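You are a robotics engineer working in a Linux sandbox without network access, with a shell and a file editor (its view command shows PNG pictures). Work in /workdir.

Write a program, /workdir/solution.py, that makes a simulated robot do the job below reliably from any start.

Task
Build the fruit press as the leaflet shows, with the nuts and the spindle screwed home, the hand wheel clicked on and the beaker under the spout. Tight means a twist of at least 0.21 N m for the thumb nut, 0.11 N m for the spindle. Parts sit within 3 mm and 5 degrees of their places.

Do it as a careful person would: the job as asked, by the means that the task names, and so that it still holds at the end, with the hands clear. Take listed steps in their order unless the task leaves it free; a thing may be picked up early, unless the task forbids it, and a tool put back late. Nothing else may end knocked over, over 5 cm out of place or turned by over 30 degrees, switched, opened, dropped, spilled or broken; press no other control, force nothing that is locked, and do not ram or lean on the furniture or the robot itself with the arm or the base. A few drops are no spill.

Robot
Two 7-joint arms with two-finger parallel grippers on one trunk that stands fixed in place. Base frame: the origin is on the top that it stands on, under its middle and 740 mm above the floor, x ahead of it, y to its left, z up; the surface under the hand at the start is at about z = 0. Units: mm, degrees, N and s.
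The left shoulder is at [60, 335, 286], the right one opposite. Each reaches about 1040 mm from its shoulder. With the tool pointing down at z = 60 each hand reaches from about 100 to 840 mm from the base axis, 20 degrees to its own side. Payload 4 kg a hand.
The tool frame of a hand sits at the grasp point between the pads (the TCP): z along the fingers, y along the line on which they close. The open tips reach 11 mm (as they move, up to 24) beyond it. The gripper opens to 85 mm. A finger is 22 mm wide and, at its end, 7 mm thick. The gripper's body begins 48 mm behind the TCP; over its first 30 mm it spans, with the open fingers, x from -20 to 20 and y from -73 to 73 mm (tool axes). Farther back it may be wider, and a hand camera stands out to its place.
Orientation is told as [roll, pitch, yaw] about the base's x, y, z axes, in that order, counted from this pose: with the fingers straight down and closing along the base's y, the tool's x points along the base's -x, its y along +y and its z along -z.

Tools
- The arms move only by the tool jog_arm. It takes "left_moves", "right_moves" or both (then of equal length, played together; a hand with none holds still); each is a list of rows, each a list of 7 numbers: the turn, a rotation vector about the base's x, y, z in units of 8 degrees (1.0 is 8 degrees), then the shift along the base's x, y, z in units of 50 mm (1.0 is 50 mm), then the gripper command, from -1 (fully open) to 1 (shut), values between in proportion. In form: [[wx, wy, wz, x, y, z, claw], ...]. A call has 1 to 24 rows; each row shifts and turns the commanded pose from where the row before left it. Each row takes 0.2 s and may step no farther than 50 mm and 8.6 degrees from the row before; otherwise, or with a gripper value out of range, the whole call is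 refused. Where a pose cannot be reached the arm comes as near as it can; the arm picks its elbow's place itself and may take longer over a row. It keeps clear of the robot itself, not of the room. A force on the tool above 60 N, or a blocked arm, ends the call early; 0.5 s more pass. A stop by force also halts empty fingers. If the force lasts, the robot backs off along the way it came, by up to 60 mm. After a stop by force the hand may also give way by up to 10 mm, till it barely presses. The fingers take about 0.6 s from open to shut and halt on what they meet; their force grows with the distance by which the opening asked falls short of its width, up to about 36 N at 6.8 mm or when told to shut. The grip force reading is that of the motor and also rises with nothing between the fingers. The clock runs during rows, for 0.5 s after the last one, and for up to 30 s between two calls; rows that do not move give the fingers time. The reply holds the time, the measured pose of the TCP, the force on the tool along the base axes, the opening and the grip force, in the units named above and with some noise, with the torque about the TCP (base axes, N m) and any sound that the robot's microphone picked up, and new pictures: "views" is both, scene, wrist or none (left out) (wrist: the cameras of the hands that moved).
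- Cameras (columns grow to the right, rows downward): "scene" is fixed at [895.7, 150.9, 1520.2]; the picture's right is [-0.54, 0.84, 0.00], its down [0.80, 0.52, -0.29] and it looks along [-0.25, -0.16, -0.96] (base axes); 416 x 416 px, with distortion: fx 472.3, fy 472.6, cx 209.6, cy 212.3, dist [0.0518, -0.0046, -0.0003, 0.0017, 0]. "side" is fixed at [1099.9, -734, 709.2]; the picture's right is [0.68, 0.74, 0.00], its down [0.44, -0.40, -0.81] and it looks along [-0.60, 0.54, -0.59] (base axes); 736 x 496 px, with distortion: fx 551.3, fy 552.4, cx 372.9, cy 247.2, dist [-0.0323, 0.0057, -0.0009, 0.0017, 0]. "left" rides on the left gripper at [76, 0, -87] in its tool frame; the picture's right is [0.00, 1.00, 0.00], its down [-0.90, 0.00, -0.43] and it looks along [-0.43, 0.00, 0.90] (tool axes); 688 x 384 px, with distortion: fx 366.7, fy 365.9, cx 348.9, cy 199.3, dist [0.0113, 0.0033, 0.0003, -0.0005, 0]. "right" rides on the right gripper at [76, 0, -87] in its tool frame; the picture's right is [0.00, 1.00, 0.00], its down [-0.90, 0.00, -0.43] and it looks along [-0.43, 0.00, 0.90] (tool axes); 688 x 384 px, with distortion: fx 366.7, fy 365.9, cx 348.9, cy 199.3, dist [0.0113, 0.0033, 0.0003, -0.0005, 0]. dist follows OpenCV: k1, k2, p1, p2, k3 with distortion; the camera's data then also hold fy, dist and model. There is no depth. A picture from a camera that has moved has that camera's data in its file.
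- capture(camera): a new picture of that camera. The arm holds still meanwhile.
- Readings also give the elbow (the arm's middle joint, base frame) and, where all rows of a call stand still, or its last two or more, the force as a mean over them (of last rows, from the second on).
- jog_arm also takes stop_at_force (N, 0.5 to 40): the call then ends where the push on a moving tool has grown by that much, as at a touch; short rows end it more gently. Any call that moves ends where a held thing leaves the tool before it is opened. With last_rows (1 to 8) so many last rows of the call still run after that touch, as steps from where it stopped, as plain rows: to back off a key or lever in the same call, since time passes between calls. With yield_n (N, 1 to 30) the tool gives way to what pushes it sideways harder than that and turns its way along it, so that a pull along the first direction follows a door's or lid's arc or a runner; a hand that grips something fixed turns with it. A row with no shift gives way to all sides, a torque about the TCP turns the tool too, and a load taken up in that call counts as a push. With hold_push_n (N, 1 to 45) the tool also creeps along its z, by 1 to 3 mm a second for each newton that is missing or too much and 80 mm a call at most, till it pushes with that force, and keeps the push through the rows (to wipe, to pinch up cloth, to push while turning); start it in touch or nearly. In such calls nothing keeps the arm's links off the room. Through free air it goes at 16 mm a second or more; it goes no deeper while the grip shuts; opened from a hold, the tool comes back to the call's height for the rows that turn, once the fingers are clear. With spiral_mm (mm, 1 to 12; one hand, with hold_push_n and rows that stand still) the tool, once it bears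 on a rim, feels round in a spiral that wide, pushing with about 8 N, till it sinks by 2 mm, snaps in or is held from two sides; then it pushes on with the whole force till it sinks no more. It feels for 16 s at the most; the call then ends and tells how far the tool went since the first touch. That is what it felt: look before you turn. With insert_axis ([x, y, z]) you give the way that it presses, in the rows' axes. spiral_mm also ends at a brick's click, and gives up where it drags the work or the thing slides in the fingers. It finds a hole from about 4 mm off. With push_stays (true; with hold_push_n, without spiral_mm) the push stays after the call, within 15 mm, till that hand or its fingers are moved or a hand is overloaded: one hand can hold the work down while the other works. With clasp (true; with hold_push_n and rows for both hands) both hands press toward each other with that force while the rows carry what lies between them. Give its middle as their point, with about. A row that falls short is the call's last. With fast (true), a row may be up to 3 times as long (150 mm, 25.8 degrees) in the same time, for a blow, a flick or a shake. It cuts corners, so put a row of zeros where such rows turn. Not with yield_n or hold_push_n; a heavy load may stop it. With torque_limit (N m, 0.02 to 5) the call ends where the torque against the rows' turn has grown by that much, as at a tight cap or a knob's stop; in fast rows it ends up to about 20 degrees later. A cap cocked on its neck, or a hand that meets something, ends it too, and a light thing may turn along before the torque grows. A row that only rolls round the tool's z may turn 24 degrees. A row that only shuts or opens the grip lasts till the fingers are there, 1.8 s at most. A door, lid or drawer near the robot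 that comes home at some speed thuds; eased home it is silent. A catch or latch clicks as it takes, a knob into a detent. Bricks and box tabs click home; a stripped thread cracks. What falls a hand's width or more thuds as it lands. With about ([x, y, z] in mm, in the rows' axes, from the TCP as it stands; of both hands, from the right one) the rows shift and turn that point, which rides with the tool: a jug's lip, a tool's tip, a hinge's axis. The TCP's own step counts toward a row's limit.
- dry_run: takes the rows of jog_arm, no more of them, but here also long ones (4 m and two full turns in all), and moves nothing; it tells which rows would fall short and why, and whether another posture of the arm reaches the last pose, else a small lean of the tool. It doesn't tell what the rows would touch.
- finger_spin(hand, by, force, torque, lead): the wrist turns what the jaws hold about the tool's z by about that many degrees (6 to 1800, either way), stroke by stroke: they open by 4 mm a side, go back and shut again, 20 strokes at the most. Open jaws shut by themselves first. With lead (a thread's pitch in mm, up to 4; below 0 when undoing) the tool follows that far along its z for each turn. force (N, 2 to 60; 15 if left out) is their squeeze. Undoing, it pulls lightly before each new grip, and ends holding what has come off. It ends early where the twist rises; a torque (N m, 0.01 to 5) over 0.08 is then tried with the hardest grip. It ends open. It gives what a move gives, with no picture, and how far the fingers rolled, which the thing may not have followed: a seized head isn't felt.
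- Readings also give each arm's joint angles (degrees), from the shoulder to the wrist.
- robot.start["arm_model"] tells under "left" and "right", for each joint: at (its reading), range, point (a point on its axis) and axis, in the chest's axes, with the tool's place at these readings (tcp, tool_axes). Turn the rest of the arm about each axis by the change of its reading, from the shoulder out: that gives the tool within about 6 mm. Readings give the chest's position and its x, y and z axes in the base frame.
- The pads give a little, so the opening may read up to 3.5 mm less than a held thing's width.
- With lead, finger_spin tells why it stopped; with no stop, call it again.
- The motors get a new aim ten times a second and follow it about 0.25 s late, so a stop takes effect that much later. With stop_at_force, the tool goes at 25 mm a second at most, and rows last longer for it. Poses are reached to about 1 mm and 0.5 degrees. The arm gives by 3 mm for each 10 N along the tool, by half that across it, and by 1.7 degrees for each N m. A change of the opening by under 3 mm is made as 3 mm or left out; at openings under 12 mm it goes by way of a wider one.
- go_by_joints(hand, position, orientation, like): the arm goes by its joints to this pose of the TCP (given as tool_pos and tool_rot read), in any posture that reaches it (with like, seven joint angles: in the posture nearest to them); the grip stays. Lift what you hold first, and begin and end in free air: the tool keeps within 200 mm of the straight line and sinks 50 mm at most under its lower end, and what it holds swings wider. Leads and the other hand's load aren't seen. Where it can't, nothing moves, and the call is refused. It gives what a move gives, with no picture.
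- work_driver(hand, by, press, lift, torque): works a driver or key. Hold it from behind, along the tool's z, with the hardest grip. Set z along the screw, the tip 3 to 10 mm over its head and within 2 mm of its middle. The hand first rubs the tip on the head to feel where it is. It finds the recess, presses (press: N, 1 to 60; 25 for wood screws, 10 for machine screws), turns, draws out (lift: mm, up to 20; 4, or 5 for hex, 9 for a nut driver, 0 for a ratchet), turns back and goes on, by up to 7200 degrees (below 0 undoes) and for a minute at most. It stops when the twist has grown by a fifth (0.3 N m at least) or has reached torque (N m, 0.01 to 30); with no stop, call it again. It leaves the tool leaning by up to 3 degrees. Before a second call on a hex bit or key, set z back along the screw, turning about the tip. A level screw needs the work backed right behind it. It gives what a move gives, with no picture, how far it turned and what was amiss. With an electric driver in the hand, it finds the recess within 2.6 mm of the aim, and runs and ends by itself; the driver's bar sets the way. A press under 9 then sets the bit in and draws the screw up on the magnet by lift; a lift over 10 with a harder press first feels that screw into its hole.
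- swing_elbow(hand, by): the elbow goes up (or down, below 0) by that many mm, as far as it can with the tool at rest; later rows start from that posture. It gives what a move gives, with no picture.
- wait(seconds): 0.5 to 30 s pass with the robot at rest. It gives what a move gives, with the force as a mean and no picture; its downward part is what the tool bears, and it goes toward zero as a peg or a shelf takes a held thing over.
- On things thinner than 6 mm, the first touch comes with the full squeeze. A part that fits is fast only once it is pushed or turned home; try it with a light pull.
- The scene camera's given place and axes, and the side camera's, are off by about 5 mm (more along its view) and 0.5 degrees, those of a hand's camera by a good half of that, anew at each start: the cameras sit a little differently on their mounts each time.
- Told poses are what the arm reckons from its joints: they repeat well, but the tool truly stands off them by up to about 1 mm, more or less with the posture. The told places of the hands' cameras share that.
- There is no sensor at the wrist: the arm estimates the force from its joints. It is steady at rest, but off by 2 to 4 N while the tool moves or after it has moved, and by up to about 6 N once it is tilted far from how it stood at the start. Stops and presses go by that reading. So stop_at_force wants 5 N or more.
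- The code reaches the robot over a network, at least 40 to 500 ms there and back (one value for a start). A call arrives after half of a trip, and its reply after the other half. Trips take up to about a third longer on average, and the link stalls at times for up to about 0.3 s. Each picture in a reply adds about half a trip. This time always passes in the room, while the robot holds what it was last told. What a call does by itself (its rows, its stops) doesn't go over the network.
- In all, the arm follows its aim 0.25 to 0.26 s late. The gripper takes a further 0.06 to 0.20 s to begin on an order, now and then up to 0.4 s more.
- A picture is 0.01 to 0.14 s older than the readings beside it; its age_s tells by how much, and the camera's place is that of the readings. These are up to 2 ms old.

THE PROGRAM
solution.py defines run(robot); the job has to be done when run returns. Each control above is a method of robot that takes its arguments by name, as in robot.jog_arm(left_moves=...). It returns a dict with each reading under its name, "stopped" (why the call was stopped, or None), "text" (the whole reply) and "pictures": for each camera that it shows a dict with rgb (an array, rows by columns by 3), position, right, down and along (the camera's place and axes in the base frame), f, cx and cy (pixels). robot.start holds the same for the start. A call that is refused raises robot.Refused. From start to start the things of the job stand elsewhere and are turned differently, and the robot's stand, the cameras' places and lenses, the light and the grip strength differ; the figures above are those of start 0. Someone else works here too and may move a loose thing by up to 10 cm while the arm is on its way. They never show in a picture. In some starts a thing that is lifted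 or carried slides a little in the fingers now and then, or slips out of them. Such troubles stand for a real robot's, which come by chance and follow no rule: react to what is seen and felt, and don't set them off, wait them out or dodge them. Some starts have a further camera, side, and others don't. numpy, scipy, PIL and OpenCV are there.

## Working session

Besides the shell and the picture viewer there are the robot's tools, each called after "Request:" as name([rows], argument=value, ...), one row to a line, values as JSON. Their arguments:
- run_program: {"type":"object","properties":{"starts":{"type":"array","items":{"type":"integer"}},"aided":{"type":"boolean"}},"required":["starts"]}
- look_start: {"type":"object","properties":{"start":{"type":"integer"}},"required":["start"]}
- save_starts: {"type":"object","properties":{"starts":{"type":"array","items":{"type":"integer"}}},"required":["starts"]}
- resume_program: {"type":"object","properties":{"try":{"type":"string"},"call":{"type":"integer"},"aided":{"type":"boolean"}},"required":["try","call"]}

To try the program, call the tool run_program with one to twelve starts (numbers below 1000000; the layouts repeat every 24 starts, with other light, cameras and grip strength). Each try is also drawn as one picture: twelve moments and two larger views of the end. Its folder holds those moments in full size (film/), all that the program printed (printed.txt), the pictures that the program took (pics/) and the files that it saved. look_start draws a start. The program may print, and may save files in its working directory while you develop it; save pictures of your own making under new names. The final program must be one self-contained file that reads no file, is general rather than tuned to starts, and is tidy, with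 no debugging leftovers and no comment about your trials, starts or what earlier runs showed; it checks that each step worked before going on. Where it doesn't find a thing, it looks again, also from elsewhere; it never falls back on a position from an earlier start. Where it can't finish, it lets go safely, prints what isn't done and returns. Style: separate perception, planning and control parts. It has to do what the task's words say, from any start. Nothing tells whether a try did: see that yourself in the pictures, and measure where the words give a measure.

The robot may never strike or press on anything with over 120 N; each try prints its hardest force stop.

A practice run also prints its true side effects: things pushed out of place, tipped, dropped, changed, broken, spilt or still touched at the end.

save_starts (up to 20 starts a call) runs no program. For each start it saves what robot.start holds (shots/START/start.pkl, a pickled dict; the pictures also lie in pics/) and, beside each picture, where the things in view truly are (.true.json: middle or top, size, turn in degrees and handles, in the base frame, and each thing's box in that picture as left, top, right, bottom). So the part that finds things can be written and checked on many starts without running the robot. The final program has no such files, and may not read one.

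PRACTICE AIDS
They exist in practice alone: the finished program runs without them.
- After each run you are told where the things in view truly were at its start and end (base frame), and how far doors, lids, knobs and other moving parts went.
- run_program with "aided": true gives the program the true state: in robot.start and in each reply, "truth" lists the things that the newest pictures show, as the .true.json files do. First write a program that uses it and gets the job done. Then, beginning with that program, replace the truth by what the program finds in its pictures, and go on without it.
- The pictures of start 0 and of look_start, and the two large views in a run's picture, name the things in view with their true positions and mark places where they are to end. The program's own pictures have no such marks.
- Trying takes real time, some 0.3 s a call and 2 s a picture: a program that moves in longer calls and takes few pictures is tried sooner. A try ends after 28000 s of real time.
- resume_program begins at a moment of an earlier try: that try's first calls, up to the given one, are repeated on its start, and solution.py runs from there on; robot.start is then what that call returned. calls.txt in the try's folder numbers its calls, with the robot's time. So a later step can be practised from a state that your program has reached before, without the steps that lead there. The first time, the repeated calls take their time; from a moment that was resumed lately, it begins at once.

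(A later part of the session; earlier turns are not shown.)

```bash
cd /workdir/dev; cat src/60_job.py; cat hooks.py build.py fake.py
```

```text
# ======================================================================================
# The job: the leaflet's steps in their order.
# ======================================================================================

class Job:
    ATTEMPTS = 7

    def __init__(self, robot):
        self.link = Link(robot)
        self.arms = [Arm(self.link, side) for side in ("left", "right")]
        self.scene = Scene()
        self.base, self.rack, self.block = (self.scene.named(name)[0] for name in ("base", "rack", "block"))
        self.built = []
        self.spots = []         # the places on the table from which parts have been taken
        self.active = None      # the arm that is out over the table
        self.carrying = None    # the transfer whose part has been taken and not yet been seen in its seat

    def obstacles(self, *without):
        return Obstacles(self.scene.known(*without))

    def nearest_arm(self, point):
        return min(self.arms, key=lambda arm: norm(arm.limb.shoulder[:2] - point[:2]))

    def park(self, arm):
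        arm.travel(pose_of(np.r_[arm.limb.shoulder[:2] + [330, 120 * arm.sign], 400, 0, 0, 0]), self.obstacles())

    def use(self, arm):
        if self.active not in (None, arm):
            self.park(self.active)
        self.active = arm

    # ---- Looking

    def view_from(self, arms, target, distance, camera_bearing, obliquity=25.5):
        """A picture of a point, taken by the first of some arms that can; None if none can."""
        for arm in arms:
            tool = plan_view(arm.limb, np.array(target), distance, camera_bearing, self.obstacles(),
                             max(arm.opening, arm.asked), obliquity)
            if tool is not None:
                self.use(arm)
                arm.travel(tool, self.obstacles())
                return arm.look()
        return None

    def begin(self):
        """Takes both hands out of the way and finds the press."""
        for arm in self.arms:
            arm.sail([arm.limb.raised(arm.stance, 400)])
            self.park(arm)
        self.scene.find([self.link.view("scene")], self.base)
        for y in (0, 300, -300, 600, -600):
            if self.base.lost:
                view = self.view_from([self.nearest_arm([550, y])], [550, y, 0], 560, 0, 0)
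                self.scene.find([view] if view else [], self.base)
        if self.base.lost:
            raise Trouble("the press is not to be found")

    def survey(self):
        """Looks over the table round the press, from more and more places, until nothing is lost."""
        views = []
        for x, y, side in ((50, -280, 0), (50, 280, 0), (150, 0, 0), (-60, 380, 90), (-60, -380, -90), (-120, 0, 0)):
            target = moved(self.base.pose, [x, y, 0])
            arms = sorted(self.arms, key=lambda arm: norm(arm.limb.shoulder - target) - 300 * (arm.mount is not None))
            view = self.view_from(arms, target, 560, heading(self.base.pose) + side, 0)
            views += [view] if view else []
            if len(views) >= 2:
                self.scene.update(views)
                if not self.scene.lost():
                    return
        raise Trouble(f"the {self.scene.lost()[0].name} is not to be found")

    def calibrate(self, arm):
        """Measures how an arm's camera sits, by looking at one thing from all sides."""
        if arm.mount is not None:
            return
        arm.grip(85)
        hoops = [hoop for hoop in self.scene.known() if "hoop" in hoop.name and not hoop.host]
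        thing = min([self.base] + hoops, key=lambda thing: abs(norm((thing.middle - arm.limb.shoulder)[:2]) - 450)
                    - 80 * (thing is self.base))
        target = moved(thing.pose, [0, 0, min(thing.shape.middle[2], PLATE_TOP)])
        distance, outward = 330 if thing is self.base else 230, bearing(target - arm.limb.shoulder)
        views = [self.view_from([arm], target, distance * scale, outward + roll, obliquity) for roll, scale, obliquity
                 in ((0, 1.5, 0), (45, 1, 25.5), (135, 1, 25.5), (-135, 1, 25.5), (-45, 1, 25.5))]
        found = calibrate([view for view in views if view], thing, self.scene.known(thing))
        if found is None:
            thing.lost = True
            raise Trouble(f"the {thing.name} is not where it was")
        arm.mount = found[0]
        self.scene.shove(thing, found[1] @ inverse(thing.pose))

    def check_on(self, view, thing, sway):
        if not self.scene.track(view, thing, sway, 0.33 if thing is self.base else 0.42):
            thing.lost = True
            raise Trouble(f"the {thing.name} is not where it was")

    def spot(self, view, part, sway):
        """Places a part that is about to be taken."""
        self.check_on(view, part.host or part, sway)
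        spin = 1 if KINDS[part.name].period else 0
        if part.host and not self.scene.refine(view, part, centre_frame(part), (0.7, sway, 0.3, 0.3, 0.3, spin), 0.3):
            self.scene.lose(part)
            raise Trouble(f"the {part.name} is not where it was")

    def sight(self, arm, plan, doubt):
        """Places the held part in the hand, and the thing that it is to go into."""
        view, part = arm.look(), plan.part
        part.pose = view.hand.pose @ arm.load.pose
        frame = view.hand.pose.copy()
        frame[:3, 3] = moved(part.pose, plan.grasp.point)
        play = np.array(KINDS[part.name].play)
        if not any(self.scene.refine(view, part, frame, play * [scale, 1, scale, 1, scale, 1], need)
                   for scale, need in ((doubt, 0.5), (3 * doubt, 0.35))):
            raise Trouble(f"the {part.name} is not held as it should be")
        arm.load.pose = inverse(view.hand.pose) @ part.pose
        if plan.host:
            self.check_on(view, plan.host, 1.5)

    # ---- Handling

    def fetch(self, arm, plan):
        """Takes a part and lifts it free."""
        part, grasp = plan.part, plan.grasp
        part.pose = plan.pick
        self.use(arm)
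        arm.asked = min(grasp.width + grasp.spare + 20, 85)
        stance = arm.limb.stance(part.pose @ grasp.tool)
        arm.travel(pose_of(arm.limb.raised(stance, stance[2] + KINDS[part.name].look)), self.obstacles())
        self.spot(arm.look(), part, 5)
        offset, rotation = step_between(plan.pick, part.pose)
        if norm(offset) > 15 or norm(rotation) > 15:
            raise Trouble(f"the {part.name} has been moved")
        arm.asked = grasp.width + grasp.spare
        above = moved(part.pose, part.shape.corners)[:, 2].max() - moved(part.pose, grasp.point)[2] + 20
        arm.move(shift(z=above) @ part.pose @ grasp.tool)
        self.spot(arm.look(), part, 2)
        arm.settle(shift(z=above) @ part.pose @ grasp.tool, 1.2)
        if arm.feel(part.pose @ grasp.tool, 9, 5):
            arm.rise(above, 10)
            raise Trouble(f"the fingers met something at the {part.name}")
        arm.grip(0)
        print("grip", part.name, arm.opening)
        if abs(arm.opening - grasp.width) > 3.5:
            arm.grip(grasp.width + grasp.spare + 10)
            arm.rise(above, 10)
            raise Trouble(f"the fingers missed the {part.name}")
        arm.load = part.at(inverse(arm.tool) @ part.pose)
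        arm.load.pose[1, 3] = inverse(grasp.tool)[1, 3]
        if not part.host:
            self.spots.append(shift(*part.middle[:2]) @ turn(z=heading(part.pose)))
        part.host, self.carrying = None, plan
        arm.rise(part.lift, 8)

    def insert(self, arm, plan):
        """Brings the held part to its seat, or to where its thread or catch begins."""
        seat = plan.seat
        stop = seat.thread + 3 * seat.clicks

        def tool_at(height, aside=0.0):
            return plan.target(height, aside) @ inverse(arm.load.pose)

        def short():
            return (arm.tool @ arm.load.pose)[2, 3] - plan.target(stop)[2, 3]

        for attempt in range(4):
            arm.travel(tool_at(seat.hover, seat.aside), self.obstacles(plan.part))
            self.sight(arm, plan, 1 + min(attempt, 1))
            arm.sail([arm.stance_of(tool_at(height, seat.aside)) for height in (seat.hover - 4, seat.entry + 5)], 25)
            if seat.aside and arm.feel(tool_at(5), 8, 4):
                arm.move(tool_at(seat.hover, seat.aside + 6), 8)
                continue
            arm.settle(tool_at(seat.entry + 5))
            touched = seat.entry > stop + 25 and arm.feel(tool_at(stop + 6), 9, 5)
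            touched = arm.feel(tool_at(stop - 3), 7, 2) or touched
            print("touched", touched, round(short(), 1))
            if short() > 1.5:
                arm.feel(tool_at(stop - 9), 13, 2.5)
                print("pushed", round(short(), 1))
            allowed = min(3.5, (seat.entry - stop) * 0.6) if seat.entry else 3.5
            if short() > allowed and attempt and seat.entry:
                arm.grope(3, 12)
                print("groped", round(short(), 1))
            if short() <= allowed:
                return
            arm.rise(max(seat.entry + 8 - stop - short(), 8), 8)
            arm.move(tool_at(seat.entry + 8, seat.aside), 8)
        raise Trouble(f"the {seat.name} does not go into its place")

    def screw(self, arm, plan):
        """Screws the held part home. Backs it out again if it jams on the way."""
        seat = plan.seat
        needed = seat.thread / seat.pitch * 360
        arm.load = None
        turned, jams = 0.0, 0
        while turned < needed + 1500 and jams < 3:
            rolled, risen = arm.spin(1800 if turned else 480, seat.pitch, 0.3)
            turned += max(rolled, 1)
            if risen and turned > needed - 600:
                arm.spin(40, seat.pitch, seat.torque)
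                return
            jams += risen
            if turned < 600:
                centred = plan.target(seat.thread - turned / 360 * seat.pitch) @ plan.grasp.tool
                arm.sail([np.r_[centred[:3, 3], 0, 0, arm.stance[5]]], 5)
        raise Trouble(f"the {seat.name} does not screw home")

    def click(self, arm, plan):
        """Presses the held part on until its catch takes."""
        self.link.heard = ""
        for force in (30, 38):
            arm.feel(shift(z=-0.8 * force) @ arm.tool, force, 3)
            arm.aim = shift(z=-0.6 * max(arm.reading("contact_force")[2], 0)) @ arm.tool
            if "snap" in self.link.heard or "click" in self.link.heard:
                arm.move(arm.tool, 5)
                return
        raise Trouble(f"the {plan.seat.name} does not click on")

    def release(self, arm, plan):
        arm.load = None
        arm.grip(plan.grasp.width + plan.grasp.spare)
        away = plan.target(max(plan.seat.entry, 30), 1.25 * plan.seat.aside)[:3, 3] - plan.target()[:3, 3]
        arm.move(shift(*away) @ arm.aim, 15)

    def confirm(self, arm, plan):
        """Looks whether a part stands in its seat, or where near it."""
        part, seat, kind = plan.part, plan.seat, KINDS[plan.part.name]
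        self.carrying = None
        part.pose, part.host, part.lift = plan.target(), plan.host, seat.hover
        arm.sail([arm.limb.raised(arm.stance, (part.pose @ plan.grasp.tool)[2, 3] + kind.look)])
        view, spin = arm.look(), 1.5 * bool(kind.period)
        starts = [shift(z=height) for height in np.arange(0, seat.entry + 8, 12)]
        if not (self.scene.refine(view, part, centre_frame(part), (2, 2, 2, 1.5, 1.5, spin), 0.5)
                or self.scene.refine(view, part, centre_frame(part), (4, 4, 4, 4, 4, 3 * spin), 0.35, starts)):
            self.scene.lose(part)
            raise Trouble(f"the {part.name} is not to be seen in its place")
        middle = shift(*part.shape.middle)
        offset, rotation = step_between(plan.target() @ middle, part.pose @ middle)
        print("seated", part.name, offset.round(1), rotation.round(1))
        if norm(offset * [1, 1, 0.7]) > 4 or norm(rotation) > 4.5:
            raise Trouble(f"the {part.name} does not sit right")
        part.pose = plan.target()

    def deliver(self, arm, plan):
        self.carrying = plan
        self.insert(arm, plan)
        if plan.seat.thread:
            self.screw(arm, plan)
        if plan.seat.clicks:
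            self.click(arm, plan)
        self.release(arm, plan)
        self.confirm(arm, plan)
        if plan.host is self.base:
            self.built.append(plan.part)

    # ---- Deciding

    def best_plan(self, arms, parts, host, seat):
        """The arm and the plan that bring one of some parts to a seat most easily, or None."""
        choices = [(arm, plan_transfer(arm.limb, part, host, seat, self.obstacles(part)))
                   for arm, part in product(arms, parts)]
        return min((choice for choice in choices if choice[1]), default=None,
                   key=lambda choice: choice[1].cost + 2 * (choice[0].mount is None))

    def spare_seats(self, part):
        """The free places where a part can wait, each as a host and a seat."""
        places = {"stave": [(self.rack, seat) for seat in RACK_SEATS], "spindle": [(self.block, BLOCK_SEAT)]}.get(
            part.name, [(None, Seat(part.name, spot, 0, 30)) for spot in self.spots])
        return [(host, seat) for host, seat in places
                if self.obstacles(part, host).gap(part.shape, frame_of(host) @ seat.pose) > 12]

    def choose(self, seat):
        """The next transfer: of a part to its seat, or to a place from where it can be taken there."""
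        builder = self.nearest_arm(self.base.middle)
        self.calibrate(builder)
        arms = [builder] if seat.name == "stave" else self.arms
        parts = [part for part in self.scene.known(*self.built) if part.name == seat.name]
        parts.sort(key=lambda part: (part.host is not self.base, -norm(part.middle - builder.limb.shoulder)))
        for part in parts:
            choice = self.best_plan(arms, [part], self.base, seat)
            if choice:
                return choice
        for part in parts:
            for host, spare in sorted(self.spare_seats(part), key=lambda place: norm(
                    (frame_of(place[0]) @ place[1].pose)[:3, 3] - builder.limb.shoulder)):
                waiting = replace(part, pose=frame_of(host) @ spare.pose, lift=spare.hover)
                if any(plan_transfer(arm.limb, waiting, self.base, seat, self.obstacles(part)) for arm in arms):
                    choice = self.best_plan(self.arms, [part], host, spare)
                    if choice:
                        return choice
        raise Trouble(f"no arm can take the {seat.name} to its place")

    def empty_hand(self):
        """After a trouble: puts down a part that is still held, or looks for one that is not."""
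        arm, plan = self.active, self.carrying
        if arm.load and arm.opening > plan.grasp.width - 4:
            plans = [plan_placing(arm.limb, plan.part, plan.grasp, host, seat, self.obstacles(plan.part))
                     for host, seat in self.spare_seats(plan.part) if not (host and host.lost)]
            if not any(plans):
                raise Trouble(f"there is no place to put the {plan.part.name} down")
            self.deliver(arm, min(filter(None, plans), key=lambda plan: plan.cost))
        elif norm((arm.tool @ inverse(plan.grasp.tool) - plan.target())[:2, 3]) < 25:
            self.release(arm, plan)
            self.confirm(arm, plan)
            if plan.host is self.base and not (plan.seat.thread or plan.seat.clicks):
                self.built.append(plan.part)
        else:
            arm.load = self.carrying = None
            self.scene.lose(plan.part)

    def install(self, seat):
        """Does one step of the leaflet, trying again after a trouble."""
        count = len(self.built)
        for _ in range(self.ATTEMPTS):
            try:
                if self.carrying:
                    self.empty_hand()
                if len(self.built) == count:
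                    if self.scene.lost():
                        self.survey()
                    arm, plan = self.choose(seat)
                    self.calibrate(arm)
                    print("PLAN", plan.part.name, arm.side, round(plan.cost, 2), plan.grasp.width, plan.grasp.cost)
                    self.fetch(arm, plan)
                    self.deliver(arm, plan)
                if len(self.built) > count:
                    return
            except Trouble as trouble:
                print(f"Trying again, as {trouble}.")
        raise Trouble(f"the {seat.name} could not be put in its place")

    def run(self):
        if not self.built:
            self.begin()
        for seat in STEPS[len(self.built):]:
            self.install(seat)
        self.park(self.active)


def run(robot):
    Job(robot).run()
# ---- development hooks
import pickle, base64, traceback, time as _time
np.set_printoptions(suppress=True, precision=1, linewidth=200)
RESUME = None
STOP_AFTER = 99
_log = open('log.txt', 'w'); _n = [0]; _records = []; _print = print; _truth = {}; _last = {}
def log(*a):
    _print(*a, file=_log); _log.flush()
def print(*a):
    log('##', *a)
    if str(a[0]).startswith(('Trying', 'Not', 'The')): _print(_n[0], *a)
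def _note_truth(r):
    T = r.get('truth') or []
    _truth[_n[0]] = T
    for t in T:
        key = (t['name'], tuple(t['centre']), t.get('yaw'), t.get('tilt'))
        if not any(k[0] == key[0] and np.abs(np.subtract(k[1], key[1])).max() <= 1 and abs((k[3] or 0) - (key[3] or 0)) <= 1 and abs(k[2] - key[2]) <= 2 for k in _last):
            if _n[0]: log('   TRUE', t['name'], t['centre'], 'yaw', t.get('yaw'), 'tilt', t.get('tilt'))
            _last[key] = 1
_call = Link.call
def _hook_call(self, control, **kw):
    r = _call(self, control, **kw); _n[0] += 1
    side = kw.get('hand') or ('left' if 'left_moves' in kw else 'right' if 'right_moves' in kw else None)
    opt = {k: v for k, v in kw.items() if not k.endswith('moves') and k != 'hand'}
    if side:
        rows = kw.get(side + '_moves', [])
        extra = [l for l in r['text'].splitlines() if not l.startswith(('left_', 'right_', 'time_s', 'chest', 'truth', 'stopped')) and 'joints allow' not in l]
        stop = (r['stopped'] or '').split(';')[0].replace('the force on the tool changed by as much as was asked', 'force').replace('stopped in row ', 'STOP').replace(f' ({side} hand)', '')
        log(f"{_n[0]} t{r['time_s']:.0f} {side[0]} {control[:3]}{len(rows)} {opt or ''} p{r[side+'_tool_pos']} r{r[side+'_tool_rot']} F{r[side+'_contact_force']} w{r[side+'_grip_width']} j7={r[side+'_joint angles'][6]:.0f}", stop, ' | '.join(extra)[:300])
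    else: log(_n[0], control, opt)
    if r.get('pictures'): _note_truth(r)
    return r
Link.call = _hook_call
_vinit = View.__init__
def _hook_view(self, picture, *a, **k):
    _vinit(self, picture, *a, **k); self.number = _n[0]
View.__init__ = _hook_view
_names = {id(v): k for k, v in list(globals().items()) if isinstance(v, Shape)}
def _pack(t): return (t.name, _names.get(id(t.shape)), t.pose.copy())
_fit = fit
def fit(views, things, others, frame, spread, *a, **k):
    r = _fit(views, things, others, frame, spread, *a, **k)
    d = inverse(frame) @ r.motion @ frame
    rv = Rotation.from_matrix(d[:3, :3]).as_rotvec(degrees=True)
    P = r.motion @ things[0].pose
    log(f"   fit#{len(_records)} v{views[0].number} {things[0].name}x{len(things)} sup {r.support:.2f} ext {r.extent:.0f} d{d[:3,3]} {rv} -> {P[:3,3]} {heading(P):.1f} mid{moved(P, things[0].shape.middle)}")
    _records.append(dict(views=[(v.number, v.told, v.pose, None if v.hand is None else (v.hand.pose, 2 * v.hand.shape.solids[-3].rings[0, 0, 1])) for v in views],
                         things=[_pack(t) for t in things], others=[_pack(t) for t in others], frame=frame, spread=spread, motion=r.motion.copy(), support=r.support))
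    return r
_cal = calibrate
def calibrate(*a):
    r = _cal(*a)
    if r: log('   MOUNT', np.round(r[0][:3, 3], 2).tolist(), np.round(Rotation.from_matrix(r[0][:3, :3]).as_rotvec(degrees=True), 2).tolist(), np.round(r[1][:2, 3], 2).tolist())
    return r
def _state(job):
    T = job.scene.things; ix = {t: i for i, t in enumerate(T)}; c = job.carrying
    return dict(things=[(t.name, t.pose.copy(), ix.get(t.host), t.lift, t.lost) for t in T], built=[ix[t] for t in job.built], spots=list(job.spots),
                active=job.arms.index(job.active) if job.active else None,
                arms=[(a.mount, a.asked, a.yaw, a.aim.copy(), None if a.load is None else a.load.pose.copy()) for a in job.arms],
                carrying=c and (ix[c.part], c.grasp.tool, c.grasp.point, c.grasp.width, c.grasp.spare, ix.get(c.host), dict(vars(c.seat))))
def _restore(job, s):
    T = job.scene.things
    for t, (n, p, h, l, lost) in zip(T, s['things']): t.pose, t.host, t.lift, t.lost = p, None if h is None else T[h], l, lost
    job.built = [T[i] for i in s['built']]; job.spots = s['spots']
    job.active = None if s['active'] is None else job.arms[s['active']]
    c = s['carrying']
    if c:
        g = min(KINDS[T[c[0]].name].grasps, key=lambda g: np.abs(g.tool - c[1]).sum())
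        job.carrying = Transfer(0, T[c[0]], g, None if c[5] is None else T[c[5]], Seat(**{k: v for k, v in c[6].items() if k in Seat.__dataclass_fields__}))
    for a, (m, k, y, aim, load) in zip(job.arms, s['arms']):
        a.mount, a.asked, a.yaw, a.aim = m, k, y, aim
        if load is not None: a.load = job.carrying.part.at(load)
_states = {}; _job = []
def _save(): pickle.dump(dict(records=_records, states=_states, truth=_truth), open('dump.pkl', 'wb'))
def _mark(name):
    f = getattr(Job, name)
    def g(self, *a):
        _states.setdefault(_n[0], _state(self)); _save()
        log(f'==== {name} step {len(self.built)} {getattr(a[0], "name", "") if a else ""} at call {_n[0]}')
        if name == 'install' and len(self.built) >= STOP_AFTER: raise SystemExit
        return f(self, *a)
    setattr(Job, name, g)
for _k in ('install', 'empty_hand', 'survey'): _mark(_k)
def run(robot):
    job = Job(robot); t = _time.time(); _note_truth(robot.start)
    log('wall', _time.strftime('%H:%M:%S'), 'cameras', list(robot.start.get('pictures', {})))
    if RESUME:
        _n[0] = RESUME[0]; _restore(job, pickle.loads(base64.b64decode(RESUME[1]))); Job.begin = lambda self: None
    try: job.run()
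    except SystemExit: pass
    except Exception: log(traceback.format_exc()); _print(traceback.format_exc()[-300:])
    _print('built', len(job.built), 'calls', _n[0], 'real', round(_time.time() - t), 'cpu', round(_time.process_time()))
    log('wall', _time.strftime('%H:%M:%S'))
    _save()
"""build.py [final] [stop=N] [resume=RUN:CALL] [extra.py ...]"""
import glob,sys,pickle,base64
parts=[open(f).read().rstrip('\n') for f in sorted(glob.glob('/workdir/dev/src/[0-9]*.py'))]
if 'final' not in sys.argv:
    parts.append(open('/workdir/dev/hooks.py').read())
    for a in sys.argv[1:]:
        if a.startswith('stop='): parts.append('STOP_AFTER='+a[5:])
        elif a.startswith('resume='):
            r,c=a[7:].split(':'); s=pickle.load(open(glob.glob(f'/workdir/runs/{r}*/dump.pkl')[0],'rb'))['states'][int(c)]
            parts.append('RESUME=(%s,%r)'%(c,base64.b64encode(pickle.dumps(s))))
        else: parts.append(open(a).read())
open('/workdir/solution.py','w').write('\n\n\n'.join(parts)+'\n')
compile(open('/workdir/solution.py').read(),'s','exec')
"""kinematic stand-in for the robot: checks the planning with true poses, no pictures"""
from lib import *
import lib
class Fake:
    class Refused(Exception): pass
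    def __init__(s,st):
        s.start=pickle.load(open(f'/workdir/shots/{st}/start.pkl','rb')); s.r=dict(s.start); s.t=0; s.calls=0; s.job=None; s.worst=[0,0,0]; s.r['text']='heard: snap'
    def jog_arm(s,left_moves=None,right_moves=None,**k):
        side='left' if left_moves else 'right'; rows=left_moves or right_moves; arm=s.job.arms[side=='right']; T=arm.tool; roll=-arm.sign*s.r[side+'_joint angles'][6]
        assert 1<=len(rows)<=24; stop=None; c=s.job.carrying
        for r in rows:
            r=np.array(r); assert norm(r[:3])*8<=8.6 and norm(r[3:6])<=1
            p=T[:3,3]+r[3:6]*50; T=turn(*r[:3]*8)@T; T[:3,3]=p
            if 'stop_at_force' in k and arm.load:
                d=(T@arm.load.pose)[2,3]-c.target(c.seat.thread)[2,3]
                if d<0: T[2,3]-=d; stop='force'; break
            sp,b,_=arm.limb.posture(T); roll=roll+wrapped(arm.limb.stance(T)[5]-bearing(moved(T,[0,0,-309.5])-arm.limb.shoulder)-roll)
            if s.calls>8: s.worst=np.maximum(s.worst,[sp,b,abs(roll)])
        s.r[side+'_tool_pos']=list(T[:3,3]); s.r[side+'_tool_rot']=list(Rotation.from_matrix((T@turn(y=180))[:3,:3]).as_euler('xyz',degrees=True))
        s.r[side+'_joint angles']=[0]*6+[-arm.sign*roll]; s.r[side+'_grip_width']=max((1-rows[-1][6])*42.5,s.width if arm.asked<1 else 0)
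        s.t+=.2*len(rows)+.8; s.calls+=1; s.r['stopped']=stop; return s.r
    def finger_spin(s,by,**k): return {**s.r,'fingers rolled':by,'stopped':'twist' if by>500 else None}
    def capture(s,**k): return dict(s.r,pictures=s.start['pictures'])
def setup(st):
    R=Fake(st); job=R.job=Job(R); T=truth_things(truth(f'/workdir/shots/{st}/pics')); R.width=10
    B=[t for t in T if t.name=='base'][0].pose
    for n,sh,guess in(('wheel',WHEEL,(100,350)),('block',BLOCK,(-20,355))):
        for k in range(40):
            P=B@shift(guess[0]-8*k,guess[1]+3*k)
            if Obstacles(T).gap(sh,P)>20: break
        T.append(Thing(n,sh,P))
    for t in job.scene.things:
        if not t.host:
            m=next(x for x in T if x.name==t.name); T.remove(m); job.scene.shove(t,m.pose); t.lost=False
    Arm.look=lambda a:type('V',(),dict(hand=Thing('h',None,a.tool),doubt=0))
    lib.fit=lambda *a:Fit(np.eye(4),1,100); Scene.find=lambda *a:None; Scene.track=lambda *a:True; Scene.refine=lambda *a:True
    return R,job
def trial(st):
    R,job=setup(st); out=[]
    lib.calibrate=lambda v,t,o:(out.append('cal%d:%s'%(len(v),t.name[:5])),(np.eye(4),t.pose))[1]
    lib.print=lambda *a:out.append('%s%s%s%d'%(a[1][:2],a[2][0].upper(),'e' if a[4]==32 and a[1]!='beam' else '',round((a[5]-(a[4]==32 and a[1]!='beam'))*15))) if a[0]=='PLAN' else out.append(a[0]) if a[0].startswith(('Try','Not')) else None
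    rs=Job.fetch
    def pk(self,arm,plan): R.width=plan.grasp.width; return rs(self,arm,plan)
    Job.fetch=pk; t=time.time()
    try: job.run()
    except Trouble as e: out.append('TROUBLE %s'%e)
    Job.fetch=rs
    print(st,' '.join(out).replace(' .','.'),'| calls',R.calls,'t',round(R.t),np.round(R.worst),'cpu',round(time.time()-t),flush=True)
if __name__=='__main__':
    for st in sys.argv[1:]: trial(int(st))
```

```bash
cd /workdir/dev; grep -n "def update" -A28 src_v2/30_perception.py; cat lib.py; cat t23.py
```

```text
623:    def update(self, views):
624-        """Checks that all things on the table are where they were, and looks for those that are not."""
625-        for thing in self.known():
626-            group = self.group(thing)
627-            showing = [view for view in views if Outline(view, group, self.known(*group), 1).weights.sum() > 15
628-                       and view.shows(moved(thing.pose, thing.shape.corners)).all()]
629-            if thing.host is None and showing:
630-                showing.sort(key=lambda view: norm(view.pose[:3, 3] - thing.middle))
631-                thing.lost = not any(self.track(view, thing, 4) for view in showing)
632-        for thing in self.lost():
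633-            self.find(views, thing)
import glob,json,pickle,sys,time,re,os
import builtins
for _f in sorted(glob.glob('/workdir/dev/src/[0-9]*.py')): exec(compile(open(_f).read(),_f,'exec'))
np.set_printoptions(suppress=True,precision=2,linewidth=170)
def picture(f):
    f=f[:-4] if f.endswith('.png') else f
    p=json.load(open(f+'.json')); p['rgb']=cv2.imread(f+'.png')[...,::-1].copy(); return p
def load(f,mount=np.eye(4),opening=85):
    v=View(picture(f),mount)
    if 'left' in f or 'right' in f: v.hand=Thing('hand',hand_shape(opening),v.told@inverse(CAMERA_IN_TOOL))
    return v
def truth(folder):
    T={}
    for f in glob.glob(folder+'/000_*.true.json'):
        d=json.load(open(f)); d=d if isinstance(d,list) else d.get('things',d)
        for t in d: T[(t['name'],tuple(t['centre']))]=t
    return list(T.values())
def wire(v,things,scale=2,box=None):
    """picture with the outlines that ray casting predicts"""
    h,w=v.rgb.shape[:2]; x0,y0,x1,y1=box or (0,0,w,h)
    U,V=np.meshgrid(np.arange(x0*scale,x1*scale),np.arange(y0*scale,y1*scale))
    px=np.c_[(U.ravel()+.5)/scale-.5,(V.ravel()+.5)/scale-.5]
    out=[v.cast(things,px[i:i+100000]) for i in range(0,len(px),100000)]
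    d,n,m=(np.concatenate(x) for x in zip(*out)); d=d.reshape(U.shape); n=n.reshape(*U.shape,3); m=m.reshape(U.shape)
    e=np.zeros(U.shape,bool)
    e[:,1:]|=(m[:,1:]!=m[:,:-1])|((n[:,1:]*n[:,:-1]).sum(2)<.88)|(np.abs(d[:,1:]-d[:,:-1])>5)
    e[1:]|=(m[1:]!=m[:-1])|((n[1:]*n[:-1]).sum(2)<.88)|(np.abs(d[1:]-d[:-1])>5)
    im=cv2.resize(v.rgb[y0:y1,x0:x1,::-1],None,fx=scale,fy=scale,interpolation=cv2.INTER_CUBIC).clip(0,255).astype(np.uint8)
    im[e&((U+V)%4<2)]=(0,255,0)
    return im
def hcat(ims):
    h=max(i.shape[0] for i in ims)
    return np.hstack([np.pad(i,((0,h-i.shape[0]),(0,4),(0,0))) for i in ims])
def vcat(ims):
    w=max(i.shape[1] for i in ims)
    return np.vstack([np.pad(i,((0,4),(0,w-i.shape[1]),(0,0))) for i in ims])
M21=nudge([-0.06,3.4,3.26,0.09,-0.25,0.11])
P21=shift(504,252.07)@turn(z=9.5)
def truth_things(items):
    out=[]
    for t in items:
        n,(x,y,z),a=t['name'],t['centre'],t.get('yaw',0) or 0
        if n=='fruit press base': out.append(Thing('base',BASE,shift(x,y)@turn(z=a-90)@shift(-28.5)))
        elif n=='stave': out.append(Thing('stave',STAVE,shift(x,y,z-51)@turn(z=a+90)))
        elif n=='cross beam': out.append(Thing('beam',BEAM,shift(x,y,z-10)@turn(z=a+90)))
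        elif n=='black hoop': out.append(Thing(n,BLACK_HOOP,shift(x,y,z-8)@turn(z=a-90)))
        elif n=='brass hoop': out.append(Thing(n,BRASS_HOOP,shift(x,y,z-8)@turn(z=a-90)))
        elif n=='plunger': out.append(Thing(n,PLUNGER,shift(x,y,z-51)))
        elif n=='thumb nut': out.append(Thing('nut',NUT,shift(x,y,z-12)))
        elif n=='juice beaker': out.append(Thing('beaker',BEAKER,shift(x,y,z-24)))
    st=[t for t in out if t.name=='stave']
    if len(st)==8:
        c=np.mean([t.pose[:3,3] for t in st],0); out.append(Thing('rack',RACK,shift(c[0],c[1])@turn(z=heading(st[0].pose))))
    return out
def dots(o,scale=2,box=None,im=None):
    v=o.view; h,w=v.rgb.shape[:2]
    if im is None: im=cv2.resize(v.rgb[...,::-1],None,fx=scale,fy=scale,interpolation=cv2.INTER_CUBIC).clip(0,255).astype(np.uint8)
    if len(o.points):
        off,tr=o.matches(np.zeros(len(o.points)),.8)
        for p,t in zip(o.pixels,tr/o.weights.clip(1e-6)):
            cv2.circle(im,tuple(int(round(x)) for x in (p+.5)*scale-.5),1,(0,255,0) if t>.4 else (255,0,255),-1)
    if box=='auto' and len(o.points):
        a=np.maximum(o.pixels.min(0)-15,0)*scale; b=(o.pixels.max(0)+15)*scale; im=im[int(a[1]):int(b[1]),int(a[0]):int(b[0])]
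    return im
def pstr(T): return '(%.2f %.2f %.2f | %.2f %.2f %.2f)'%(*T[:3,3],*Rotation.from_matrix(T[:3,:3]).as_euler('xyz',degrees=True))
from scipy.spatial import cKDTree
def dimfit(make,p0,views,poses,others=None,sig=(1,1,1,.2,.2,.3),psig=3,rounds=4,first=(4,4,1,0,0,3),show=True):
    """fits the dimensions p0 (dict) of make(p) with a loose pose per view"""
    names=list(p0); p=np.array([p0[k] for k in names],float); start=p.copy()
    mk=lambda p: make(type('P',(),dict(zip(names,p))))
    lines=lambda sh:[np.vstack(x) for x in zip(*(s.lines() for s in sh.solids))]
    poses=[P.copy() for P in poses]; others=others or [[]]*len(views); sig=np.array(sig,float)
    sh=mk(p)
    if first is not None:
        for i,v in enumerate(views): poses[i]=fit([v],[Thing('x',sh,poses[i])],others[i],poses[i]@shift(*sh.middle),first).motion@poses[i]
    pri=np.zeros((len(views),6))
    for rd in range(rounds):
        sh=mk(p); S,E=lines(sh); L=norm(E-S,axis=1); cnt=np.where(L>8.6,np.round(L/2.5),1).astype(int)
        line=np.repeat(np.arange(len(S)),cnt); share=np.concatenate([(np.arange(n)+.5)/n for n in cnt])[:,None]
        pts=S[line]*(1-share)+E[line]*share; tree=cKDTree(pts); D=[]
        for k in range(len(p)):
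            q=p.copy(); q[k]+=.01; S2,E2=lines(mk(q)); D.append(((S2[line]*(1-share)+E2[line]*share)-pts)/.01)
        D=np.array(D); n=len(p)+6*len(views); J=[]; O=[]
        for i,v in enumerate(views):
            o=Outline(v,[Thing('x',sh,poses[i])],others[i],8); fr=poses[i]@shift(*sh.middle); r=o.rates(fr)
            idx=tree.query(moved(inverse(poses[i]),o.points))[1]
            j=np.zeros((len(idx),n)); j[:,:len(p)]=np.einsum('knd,nd->nk',D[:,idx],r[:,:3]); j[:,len(p)+6*i:len(p)+6*i+6]=r*sig
            J.append(j); O.append(o)
        x=np.zeros(n)
        for blur in ((3,2.5,2,1.5) if rd==0 else (2,1.5,1.2,1)) if rd<2 else (1.2,1,.8,.8):
            A=np.diag(np.r_[np.full(len(p),1/psig**2),np.ones(n-len(p))]); b=np.r_[(start-p)/psig**2,-pri.ravel()]; sup=0;ext=0
            for o,j in zip(O,J):
                off,t=o.matches(j@x,blur); A=A+j.T@(j*t[:,None]); b=b+j.T@(off*t); sup+=t.sum(); ext+=o.weights.sum()
            x=np.linalg.solve(A,b)
        p=p+x[:len(p)]; d=x[len(p):].reshape(-1,6); pri+=d
        for i in range(len(views)):
            poses[i]=poses[i]@shift(*sh.middle)@nudge(d[i]*sig)@shift(*-sh.middle)
    sd=np.sqrt(np.diag(np.linalg.inv(A)))
    print('support %.2f'%(sup/ext),' '.join('%s=%.2f(%.2f)'%z for z in zip(names,p,sd)))
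    if show:
        for P in poses: print('  ',pstr(P))
    return mk(p),poses
class Run:
    def __init__(s,name):
        s.dir=glob.glob(f'/workdir/runs/{name}*')[0]; d=pickle.load(open(s.dir+'/dump.pkl','rb')); s.records=d['records']; s.states=d['states']
        s.files=sorted(glob.glob(s.dir+'/pics/*[te].json')); s.files=[f for f in s.files if 'true' not in f]
        s.pos=np.array([json.load(open(f))['position'] for f in s.files]); s.mount=None; s.shots='/workdir/shots/%d/pics'%(int(s.dir.split('start')[-1])%24)
        s.views={v[0]:v for r in s.records for v in r['views']}
    def file(s,n): return s.files[norm(s.pos-s.views[n][1][:3,3],axis=1).argmin()][:-5]
    def view(s,n):
        _,told,pose,hand=s.views[n]; v=View(picture(s.file(n))); v.pose=pose if s.mount is None else told@s.mount; v.number=n
        if hand: v.hand=Thing('hand',hand_shape(round(hand[1])),hand[0])
        return v
    def rec(s,i):
        r=s.records[i]; un=lambda L:[Thing(n,globals()[sh],p) for n,sh,p in L]
        return [s.view(v[0]) for v in r['views']],un(r['things']),un(r['others']),r['frame'],r['spread'],r['motion']
    def find(s,name): return [i for i,r in enumerate(s.records) if r['things'][0][0]==name and r['views'][0][3] is not None and r['views'][0][0]>13]
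def crop(v,thing,scale=3,pad=14,overlay=None):
    px=v.project(moved(thing.pose,thing.shape.corners)); h,w=v.rgb.shape[:2]
    x0,y0=np.clip(px.min(0)-pad,0,[w-8,h-8]).astype(int); x1,y1=np.clip(px.max(0)+pad,8,[w,h]).astype(int)
    return wire(v,overlay,scale,(x0,y0,x1,y1)) if overlay else cv2.resize(v.rgb[y0:y1,x0:x1,::-1],None,fx=scale,fy=scale,interpolation=cv2.INTER_CUBIC).clip(0,255).astype(np.uint8)
def recal(R):
    ids=[i for i in R.find('base') if len(R.records[i]['things'])==1 and R.records[i]['spread'][0]==6]
    V=[R.rec(i)[0][0] for i in ids]; _,T,O,*_=R.rec(ids[0]); b=T[0]; b.pose[2,3]=0
    R.mount,b.pose=calibrate(V,b,O); R.base=b; return R
def table_views(Rs,name,shape,period=0,maxn=14,first=(5,5,0,0,0,6),until=None):
    """all views that show a thing still on the table"""
    out=[]
    for R in Rs:
        seen=set(); tr=[t for t in truth_things(truth(R.shots)) if t.name==name]
        for i,r in enumerate(R.records):
            n=r['views'][0][0]
            if n in seen or n<14 or r['views'][0][3] is None: continue
            seen.add(n); V,T,O,fr,sp,mo=R.rec(i); v=V[0]
            for t in T+O:
                if t.name==name and abs(t.pose[2,3])<4:
                    P=t.pose.copy(); P[2,3]=0; P=shift(*P[:3,3])@turn(z=heading(P))
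                    if tr: P=min(tr,key=lambda q:norm(q.pose[:3,3]-P[:3,3])).pose
                    th=Thing(name,shape,P)
                    if v.shows(moved(P,shape.corners)).mean()>.6:
                        oth=[o for o in T+O if o is not t]
                        f=fit([v],[th],oth,centre_frame(th),first if period else first[:3]+(0,0,0))
                        if f.support>.4: out.append((norm(v.pose[:3,3]-P[:3,3]),f.extent,v,f.motion@P,oth))
    out.sort(key=lambda o:-o[1]); return [o[2:] for o in out[:maxn]]
def show(views,shape,fn,n=5,scale=3,name='x'):
    ims=[]
    for v,P,O in views[:n]:
        t=Thing(name,shape,P); o=Outline(v,[t],O,4); ims.append(dots(o,scale,'auto'))
    cv2.imwrite('/workdir/tmp/'+fn,hcat(ims))
def drops(name):
    R=Run(name); D=pickle.load(open(R.dir+'/drops.pkl','rb')); TR=pickle.load(open(R.dir+'/dump.pkl','rb'))['truth']
    for d in D:
        for v in d['views']: R.views[v[0]]=v
        d['V']=[R.view(v[0]) for v in d['views']]
        for v in d['V']: v.doubt=0
        d['K']=[Thing(n,globals()[sh],p) for n,sh,p in d['known']]
        d['truth']=[t for v in d['views'] for t in TR.get(v[0],[])]
    return R,D
from lib import *
import lib
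TN={'stave':'stave','nut':'thumb nut','beam':'cross beam','beaker':'juice beaker'}
def part_colours(R,d):
    n=d['views'][0][0]; ids=[i for i,r in enumerate(R.records) if r['things'][0][0]==d['name'] and n-14<r['views'][0][0]<n and r['support']>.3]
    C=[]
    for i in ids:
        V,T,O,fr,sp,mo=R.rec(i); C.append(colours_of(V[0],carried(mo,T)[0],O))
    return np.vstack(C)
def guesses(d):
    K=d['K']; G=[]
    for h,seats in (('base',STEPS),('rack',RACK_SEATS),('block',[BLOCK_SEAT])):
        for H in [k for k in K if k.name==h]:
            for s in seats:
                P=H.pose@s.pose
                if s.name==d['name'] and norm((P-d['at'])[:2,3])<45 and all(norm((k.pose-P)[:3,3])>15 for k in K if k.name==s.name): G.append(P)
    return G
if __name__=='__main__':
  for s in sys.argv[2:]:
    R,D=drops('014_start'+s); extra=[]; ims=[]; res=[]
    for i,d in enumerate(D):
        if sys.argv[1]!='all' and d['name'] not in sys.argv[1].split(','): continue
        if len(d['V'])<4: continue
        t0=time.time(); part=Thing(d['name'],KINDS[d['name']].shape,np.eye(4)); out=[]
        lib.print=lambda *a:out.append(a[1][:3])
        f,P=hunt(d['V'][1:],part,part_colours(R,d),d['K']+extra,d['at'][:3,3],guesses(d)); p=part.at(P)
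        tr=[t for t in d['truth'] if t['name']==TN.get(d['name'],d['name']) and all(norm(k.middle-t['centre'])>8 for k in d['K']+extra if k.name==p.name)]
        t=min(tr,key=lambda t:norm(t['centre']-p.middle)) if tr else None
        bad=f.support<.5 or (t and norm(t['centre']-p.middle)>5)
        print(f"{'*' if bad else ' '}{s}.{i} {d['name']:8} sup {f.support:.2f} ext {f.extent:4.0f} mid {p.middle.round()} tilt {angle_between(P[:3,2],[0,0,1]):3.0f} |", f"err {norm(t['centre']-p.middle):.0f} tilt {t.get('tilt')} {t['centre'] if bad else ''}" if t else '', np.array(out[0]), round(time.time()-t0),'s',flush=True)
        if f.weight>10: extra.append(p)
        res.append((i,P,f.support,f.extent))
        if bad:
            v=min(d['V'][1:],key=lambda v:-Outline(v,[p],d['K'],1).weights.sum()); im=crop(v,p,2,24,[p]+d['K']+extra); cv2.putText(im,f'{s}.{i}',(3,14),0,.5,(255,0,255),2); ims.append(im)
    if ims: cv2.imwrite(f'/workdir/tmp/h{s}.png',hcat(ims))
    pickle.dump(res,open(f'/workdir/tmp/h{s}.pkl','wb'))
```

```bash
cd /workdir; ls runs; cat dev/ex7.py; for r in runs/013*; do echo $r; grep -B2 "## seated" $r/log.txt | grep -v "^--" | awk '/fit#/{printf "%s %s/%s ", $3,$5,$7} /seated/{$1="";$2="";printf "%s\n", $0}' | sed 's/x1//' | tail -n +8 | cut -c1-110; done | head -90
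```

```text
003_start21
004_start21
005_start21
006_start1
006_start2
006_start21
006_start4
007_start21
007_start3
008_start3
009_start3
010_start3
011_start3
012_start3
013_start24
013_start25
013_start26
013_start28
013_start29
013_start30
013_start31
013_start32
014_start24
014_start28
014_start33
014_start34
014_start35
014_start36
014_start37
014_start38
014_start39
014_start40
014_start41
014_start42
def _experiment(self):
    self.begin(); self.survey()
    rng = np.random.default_rng(int(self.base.pose[0, 3] * 100))
    drops = []
    def drop(arm, plan):
        tool = plan.target(plan.seat.hover, plan.seat.aside) @ inverse(arm.load.pose)
        route = plan_route(arm.limb, arm.stance, arm.limb.stance(tool), self.obstacles(plan.part), arm.opening, arm.load)
        poses = []
        for a, b in zip([arm.stance] + route, route): poses += eased(a, b, 45)
        k = int(rng.integers(0, len(poses)))
        if k > 12: arm.follow(poses[:k - 6]); poses = poses[k - 6:]; k = 6
        chain = [arm.aim] + poses[:k + 4]
        rows = []
        for i, (a, b) in enumerate(zip(chain, chain[1:])):
            o, r = step_between(a, b)
            rows.append([*(r / 8), *(o / 50), 1 if i < k else 1 - 2 * min(plan.grasp.width + 16, 85) / 85])
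        self.link.call('jog_arm', **{arm.side + '_moves': np.round(rows, 5).tolist()})
        at = chain[min(k + 1, len(chain) - 1)] @ arm.load.pose
        arm.take_bearings(); arm.load = self.carrying = None; arm.asked = 85
        self.scene.things.remove(plan.part)
        log('DROP', plan.part.name, at[:3, 3])
        arm.rise(40)
        target = np.r_[at[:2, 3], 40]; out = bearing(target - arm.limb.shoulder)
        views = [self.view_from([arm], target, d, out + b, o) for b, d, o in ((0, 480, 0), (60, 400, 30), (140, 400, 30), (-140, 400, 30), (-60, 400, 30))]
        drops.append(dict(name=plan.part.name, at=at, known=[_pack(t) for t in self.scene.known()],
                          views=[(v.number, v.told, v.pose, (v.hand.pose, 85)) for v in views if v]))
        pickle.dump(drops, open('drops.pkl', 'wb'))
    others = [STEPS[i] for i in rng.permutation([8 + rng.integers(2), 10, 11, 12, 13, 14, 15, 16])[:6]]
    for seat in STEPS[:6] + others:
        try:
            if self.scene.lost():
                for t in self.scene.lost():
                    t.lost = False
                    if t.host is None and t.name in ('stave', 'spindle'): self.scene.things.remove(t)
            arm, plan = self.choose(seat); self.calibrate(arm)
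            self.fetch(arm, plan)
            if seat.name != 'stave' or rng.random() < 0.5: drop(arm, plan)
            else: self.deliver(arm, plan)
        except Trouble as e:
            log('TROUBLE', e)
            arm = self.active; arm.take_bearings(); arm.grip(60); arm.load = None
            if self.carrying and self.carrying.part in self.scene.things: self.scene.things.remove(self.carrying.part)
            self.carrying = None
            try: arm.rise(80)
            except Trouble: pass
Job.run = _experiment
runs/013_start24
runs/013_start25
stave 0.71/70   stave [ 0.2 -0.6 0.8] [0.6 0.6 0.4]
black sup/ext   black hoop [ 0.6 -0.1 0.3] [-0.1 -0. -0.5]
brass sup/ext   brass hoop [-0.1 -0.2 -0.2] [-0.3 0.9 -0.8]
plunger 0.60/106   plunger [-0.8 0.7 3.5] [0.3 1. 0. ]
beam 0.87/217   beam [ 0.6 -1. 1.9] [-0.8 0.1 0.5]
nut 0.66/64   nut [-0.1 -0.6 0.5] [-0.2 0. -0. ]
nut 0.77/67   nut [-0.8 -0.9 0.3] [ 0.1 -0.8 0. ]
spindle 0.57/91   spindle [ 0.9 -1. -0.7] [-0.2 -0.3 -0. ]
wheel 0.67/103   wheel [0.5 0. 0. ] [ 0.3 -0.8 -0.9]
beaker 0.85/82   beaker [0.4 0.2 1.1] [-0.1 -0.2 0. ]
runs/013_start26
stave 0.77/65   stave [ 0.2 0.2 -0.3] [-0.2 0.5 -0.4]
stave 0.68/81   stave [ 0. 0.1 -0.7] [ 0. -0.2 -0. ]
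stave 0.74/67   stave [ 0. 0.3 -0.8] [-0. 0.2 -0. ]
black sup/ext   black hoop [0.3 0.1 0.4] [-0. 0.7 0.7]
brass sup/ext   brass hoop [ 0.6 -0.1 0.2] [-0.4 0.7 0.6]
plunger 0.60/106   plunger [ 0.6 -0.6 3.3] [-0.2 -0.2 0. ]
beam 0.85/230   beam [-0.1 -1.3 3. ] [-1.1 -0.1 0.2]
nut 0.73/65   nut [0.4 0.6 1.1] [-0.1 -0. 0. ]
nut 0.66/67   nut [0.3 1.2 0.3] [ 0.1 0.2 -0. ]
spindle 0.59/100   spindle [0.4 0.3 0.1] [ 0.3 -0.7 -0. ]
wheel 0.71/103   wheel [ 0.2 -0.7 0.6] [-0.1 -0.6 -0.4]
beaker 0.80/74   beaker [-0.1 -0.2 1.1] [-0.3 0. 0. ]
runs/013_start28
runs/013_start29
stave 0.64/72   stave [-0.2 -0.5 -0.4] [0.3 0.4 0.2]
black sup/ext   black hoop [-0.7 0.2 -0.8] [0.1 0.3 0.8]
brass sup/ext   brass hoop [-0.4 -0.1 0.1] [-0.1 0.6 0.5]
plunger 0.59/107   plunger [ 0.7 -0.4 3.4] [0. 0.3 0. ]
beam 0.86/233   beam [ 0.1 -1.3 2.7] [-1.2 0.1 -0.1]
nut 0.71/64   nut [ 0.4 -0.6 0.1] [-0.1 -0. -0. ]
nut 0.74/67   nut [-0.6 0.4 0.7] [-0.1 -0.3 0. ]
spindle 0.55/104   spindle [-0.2 -0.5 0.3] [ 0.2 -1. 0. ]
wheel 0.63/103   wheel [ 0.1 -0.8 -0.1] [-0. -0.5 -1.6]
runs/013_start30
stave 0.70/62   stave [ 0.2 -0.6 0.1] [ 0.2 0.1 -0.1]
black sup/ext   black hoop [ 0.1 -0.6 -0.1] [-0. 0.2 -0.6]
brass sup/ext   brass hoop [0.1 0.2 0.1] [0.1 0.4 0.2]
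plunger 0.56/100   plunger [-1. -0.7 4.1] [-0.2 0.9 0. ]
beam 0.78/238   beam [ 0.4 0.4 -3.4] [ 0.6 -0.6 0. ]
nut 0.68/67   nut [-0.1 0. 0. ] [ 0.2 -0.1 0. ]
nut 0.65/67   nut [-0. -0.4 0.4] [-0.1 -0.7 -0. ]
spindle 0.50/101   spindle [0.2 0.2 0.7] [ 0.4 -0.7 0. ]
wheel 0.64/101   wheel [ 0.1 0.1 -0.2] [ 0.3 -0.6 -0.2]
beaker 0.82/92   beaker [0.5 0. 1.6] [ 0.1 -0.1 0. ]
runs/013_start31
stave 0.80/67   stave [ 0.2 -0.2 0.1] [0.4 0.5 0.8]
black sup/ext   black hoop [-0.4 -0.2 -0. ] [-0.3 0.6 -0.2]
brass sup/ext   brass hoop [ 0.7 -0.5 -0.1] [-0.1 0.3 -0. ]
plunger 0.60/100   plunger [ 1.5 -0.6 3.1] [ 0.1 -0.1 -0. ]
beam 0.88/210   beam [-0.4 0.2 2.3] [-1.1 0.2 0.3]
nut 0.72/66   nut [0.7 0.1 1.2] [-0.3 0.4 -0. ]
runs/013_start32
stave 0.75/68   stave [ 0.6 -0.6 -0.4] [0.3 0.4 0.8]
black sup/ext   black hoop [-0.8 0.7 -0.1] [0.1 0.2 0.6]
brass sup/ext   brass hoop [ 0.7 0.2 -0.3] [-0.2 -1.1 0.2]
plunger 0.62/106   plunger [0.1 0.2 3. ] [0.4 0.9 0. ]
beam 0.82/214   beam [ 0.1 -0.4 1.9] [-0.4 1.6 0.3]
nut 0.67/67   nut [-0.7 -0.6 -0.5] [-0.6 -0.1 -0. ]
nut 0.66/67   nut [-0.1 -0.5 0.6] [0.2 0. 0. ]
spindle 0.62/101   spindle [ 0.6 0.6 -0. ] [ 0. -0.9 -0. ]
wheel 0.67/104   wheel [0.4 0.2 0.3] [-0.3 -0.2 -1.5]
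beaker 0.83/72   beaker [ 0.2 -0.2 0.4] [ 0.3 0.1 -0. ]
```

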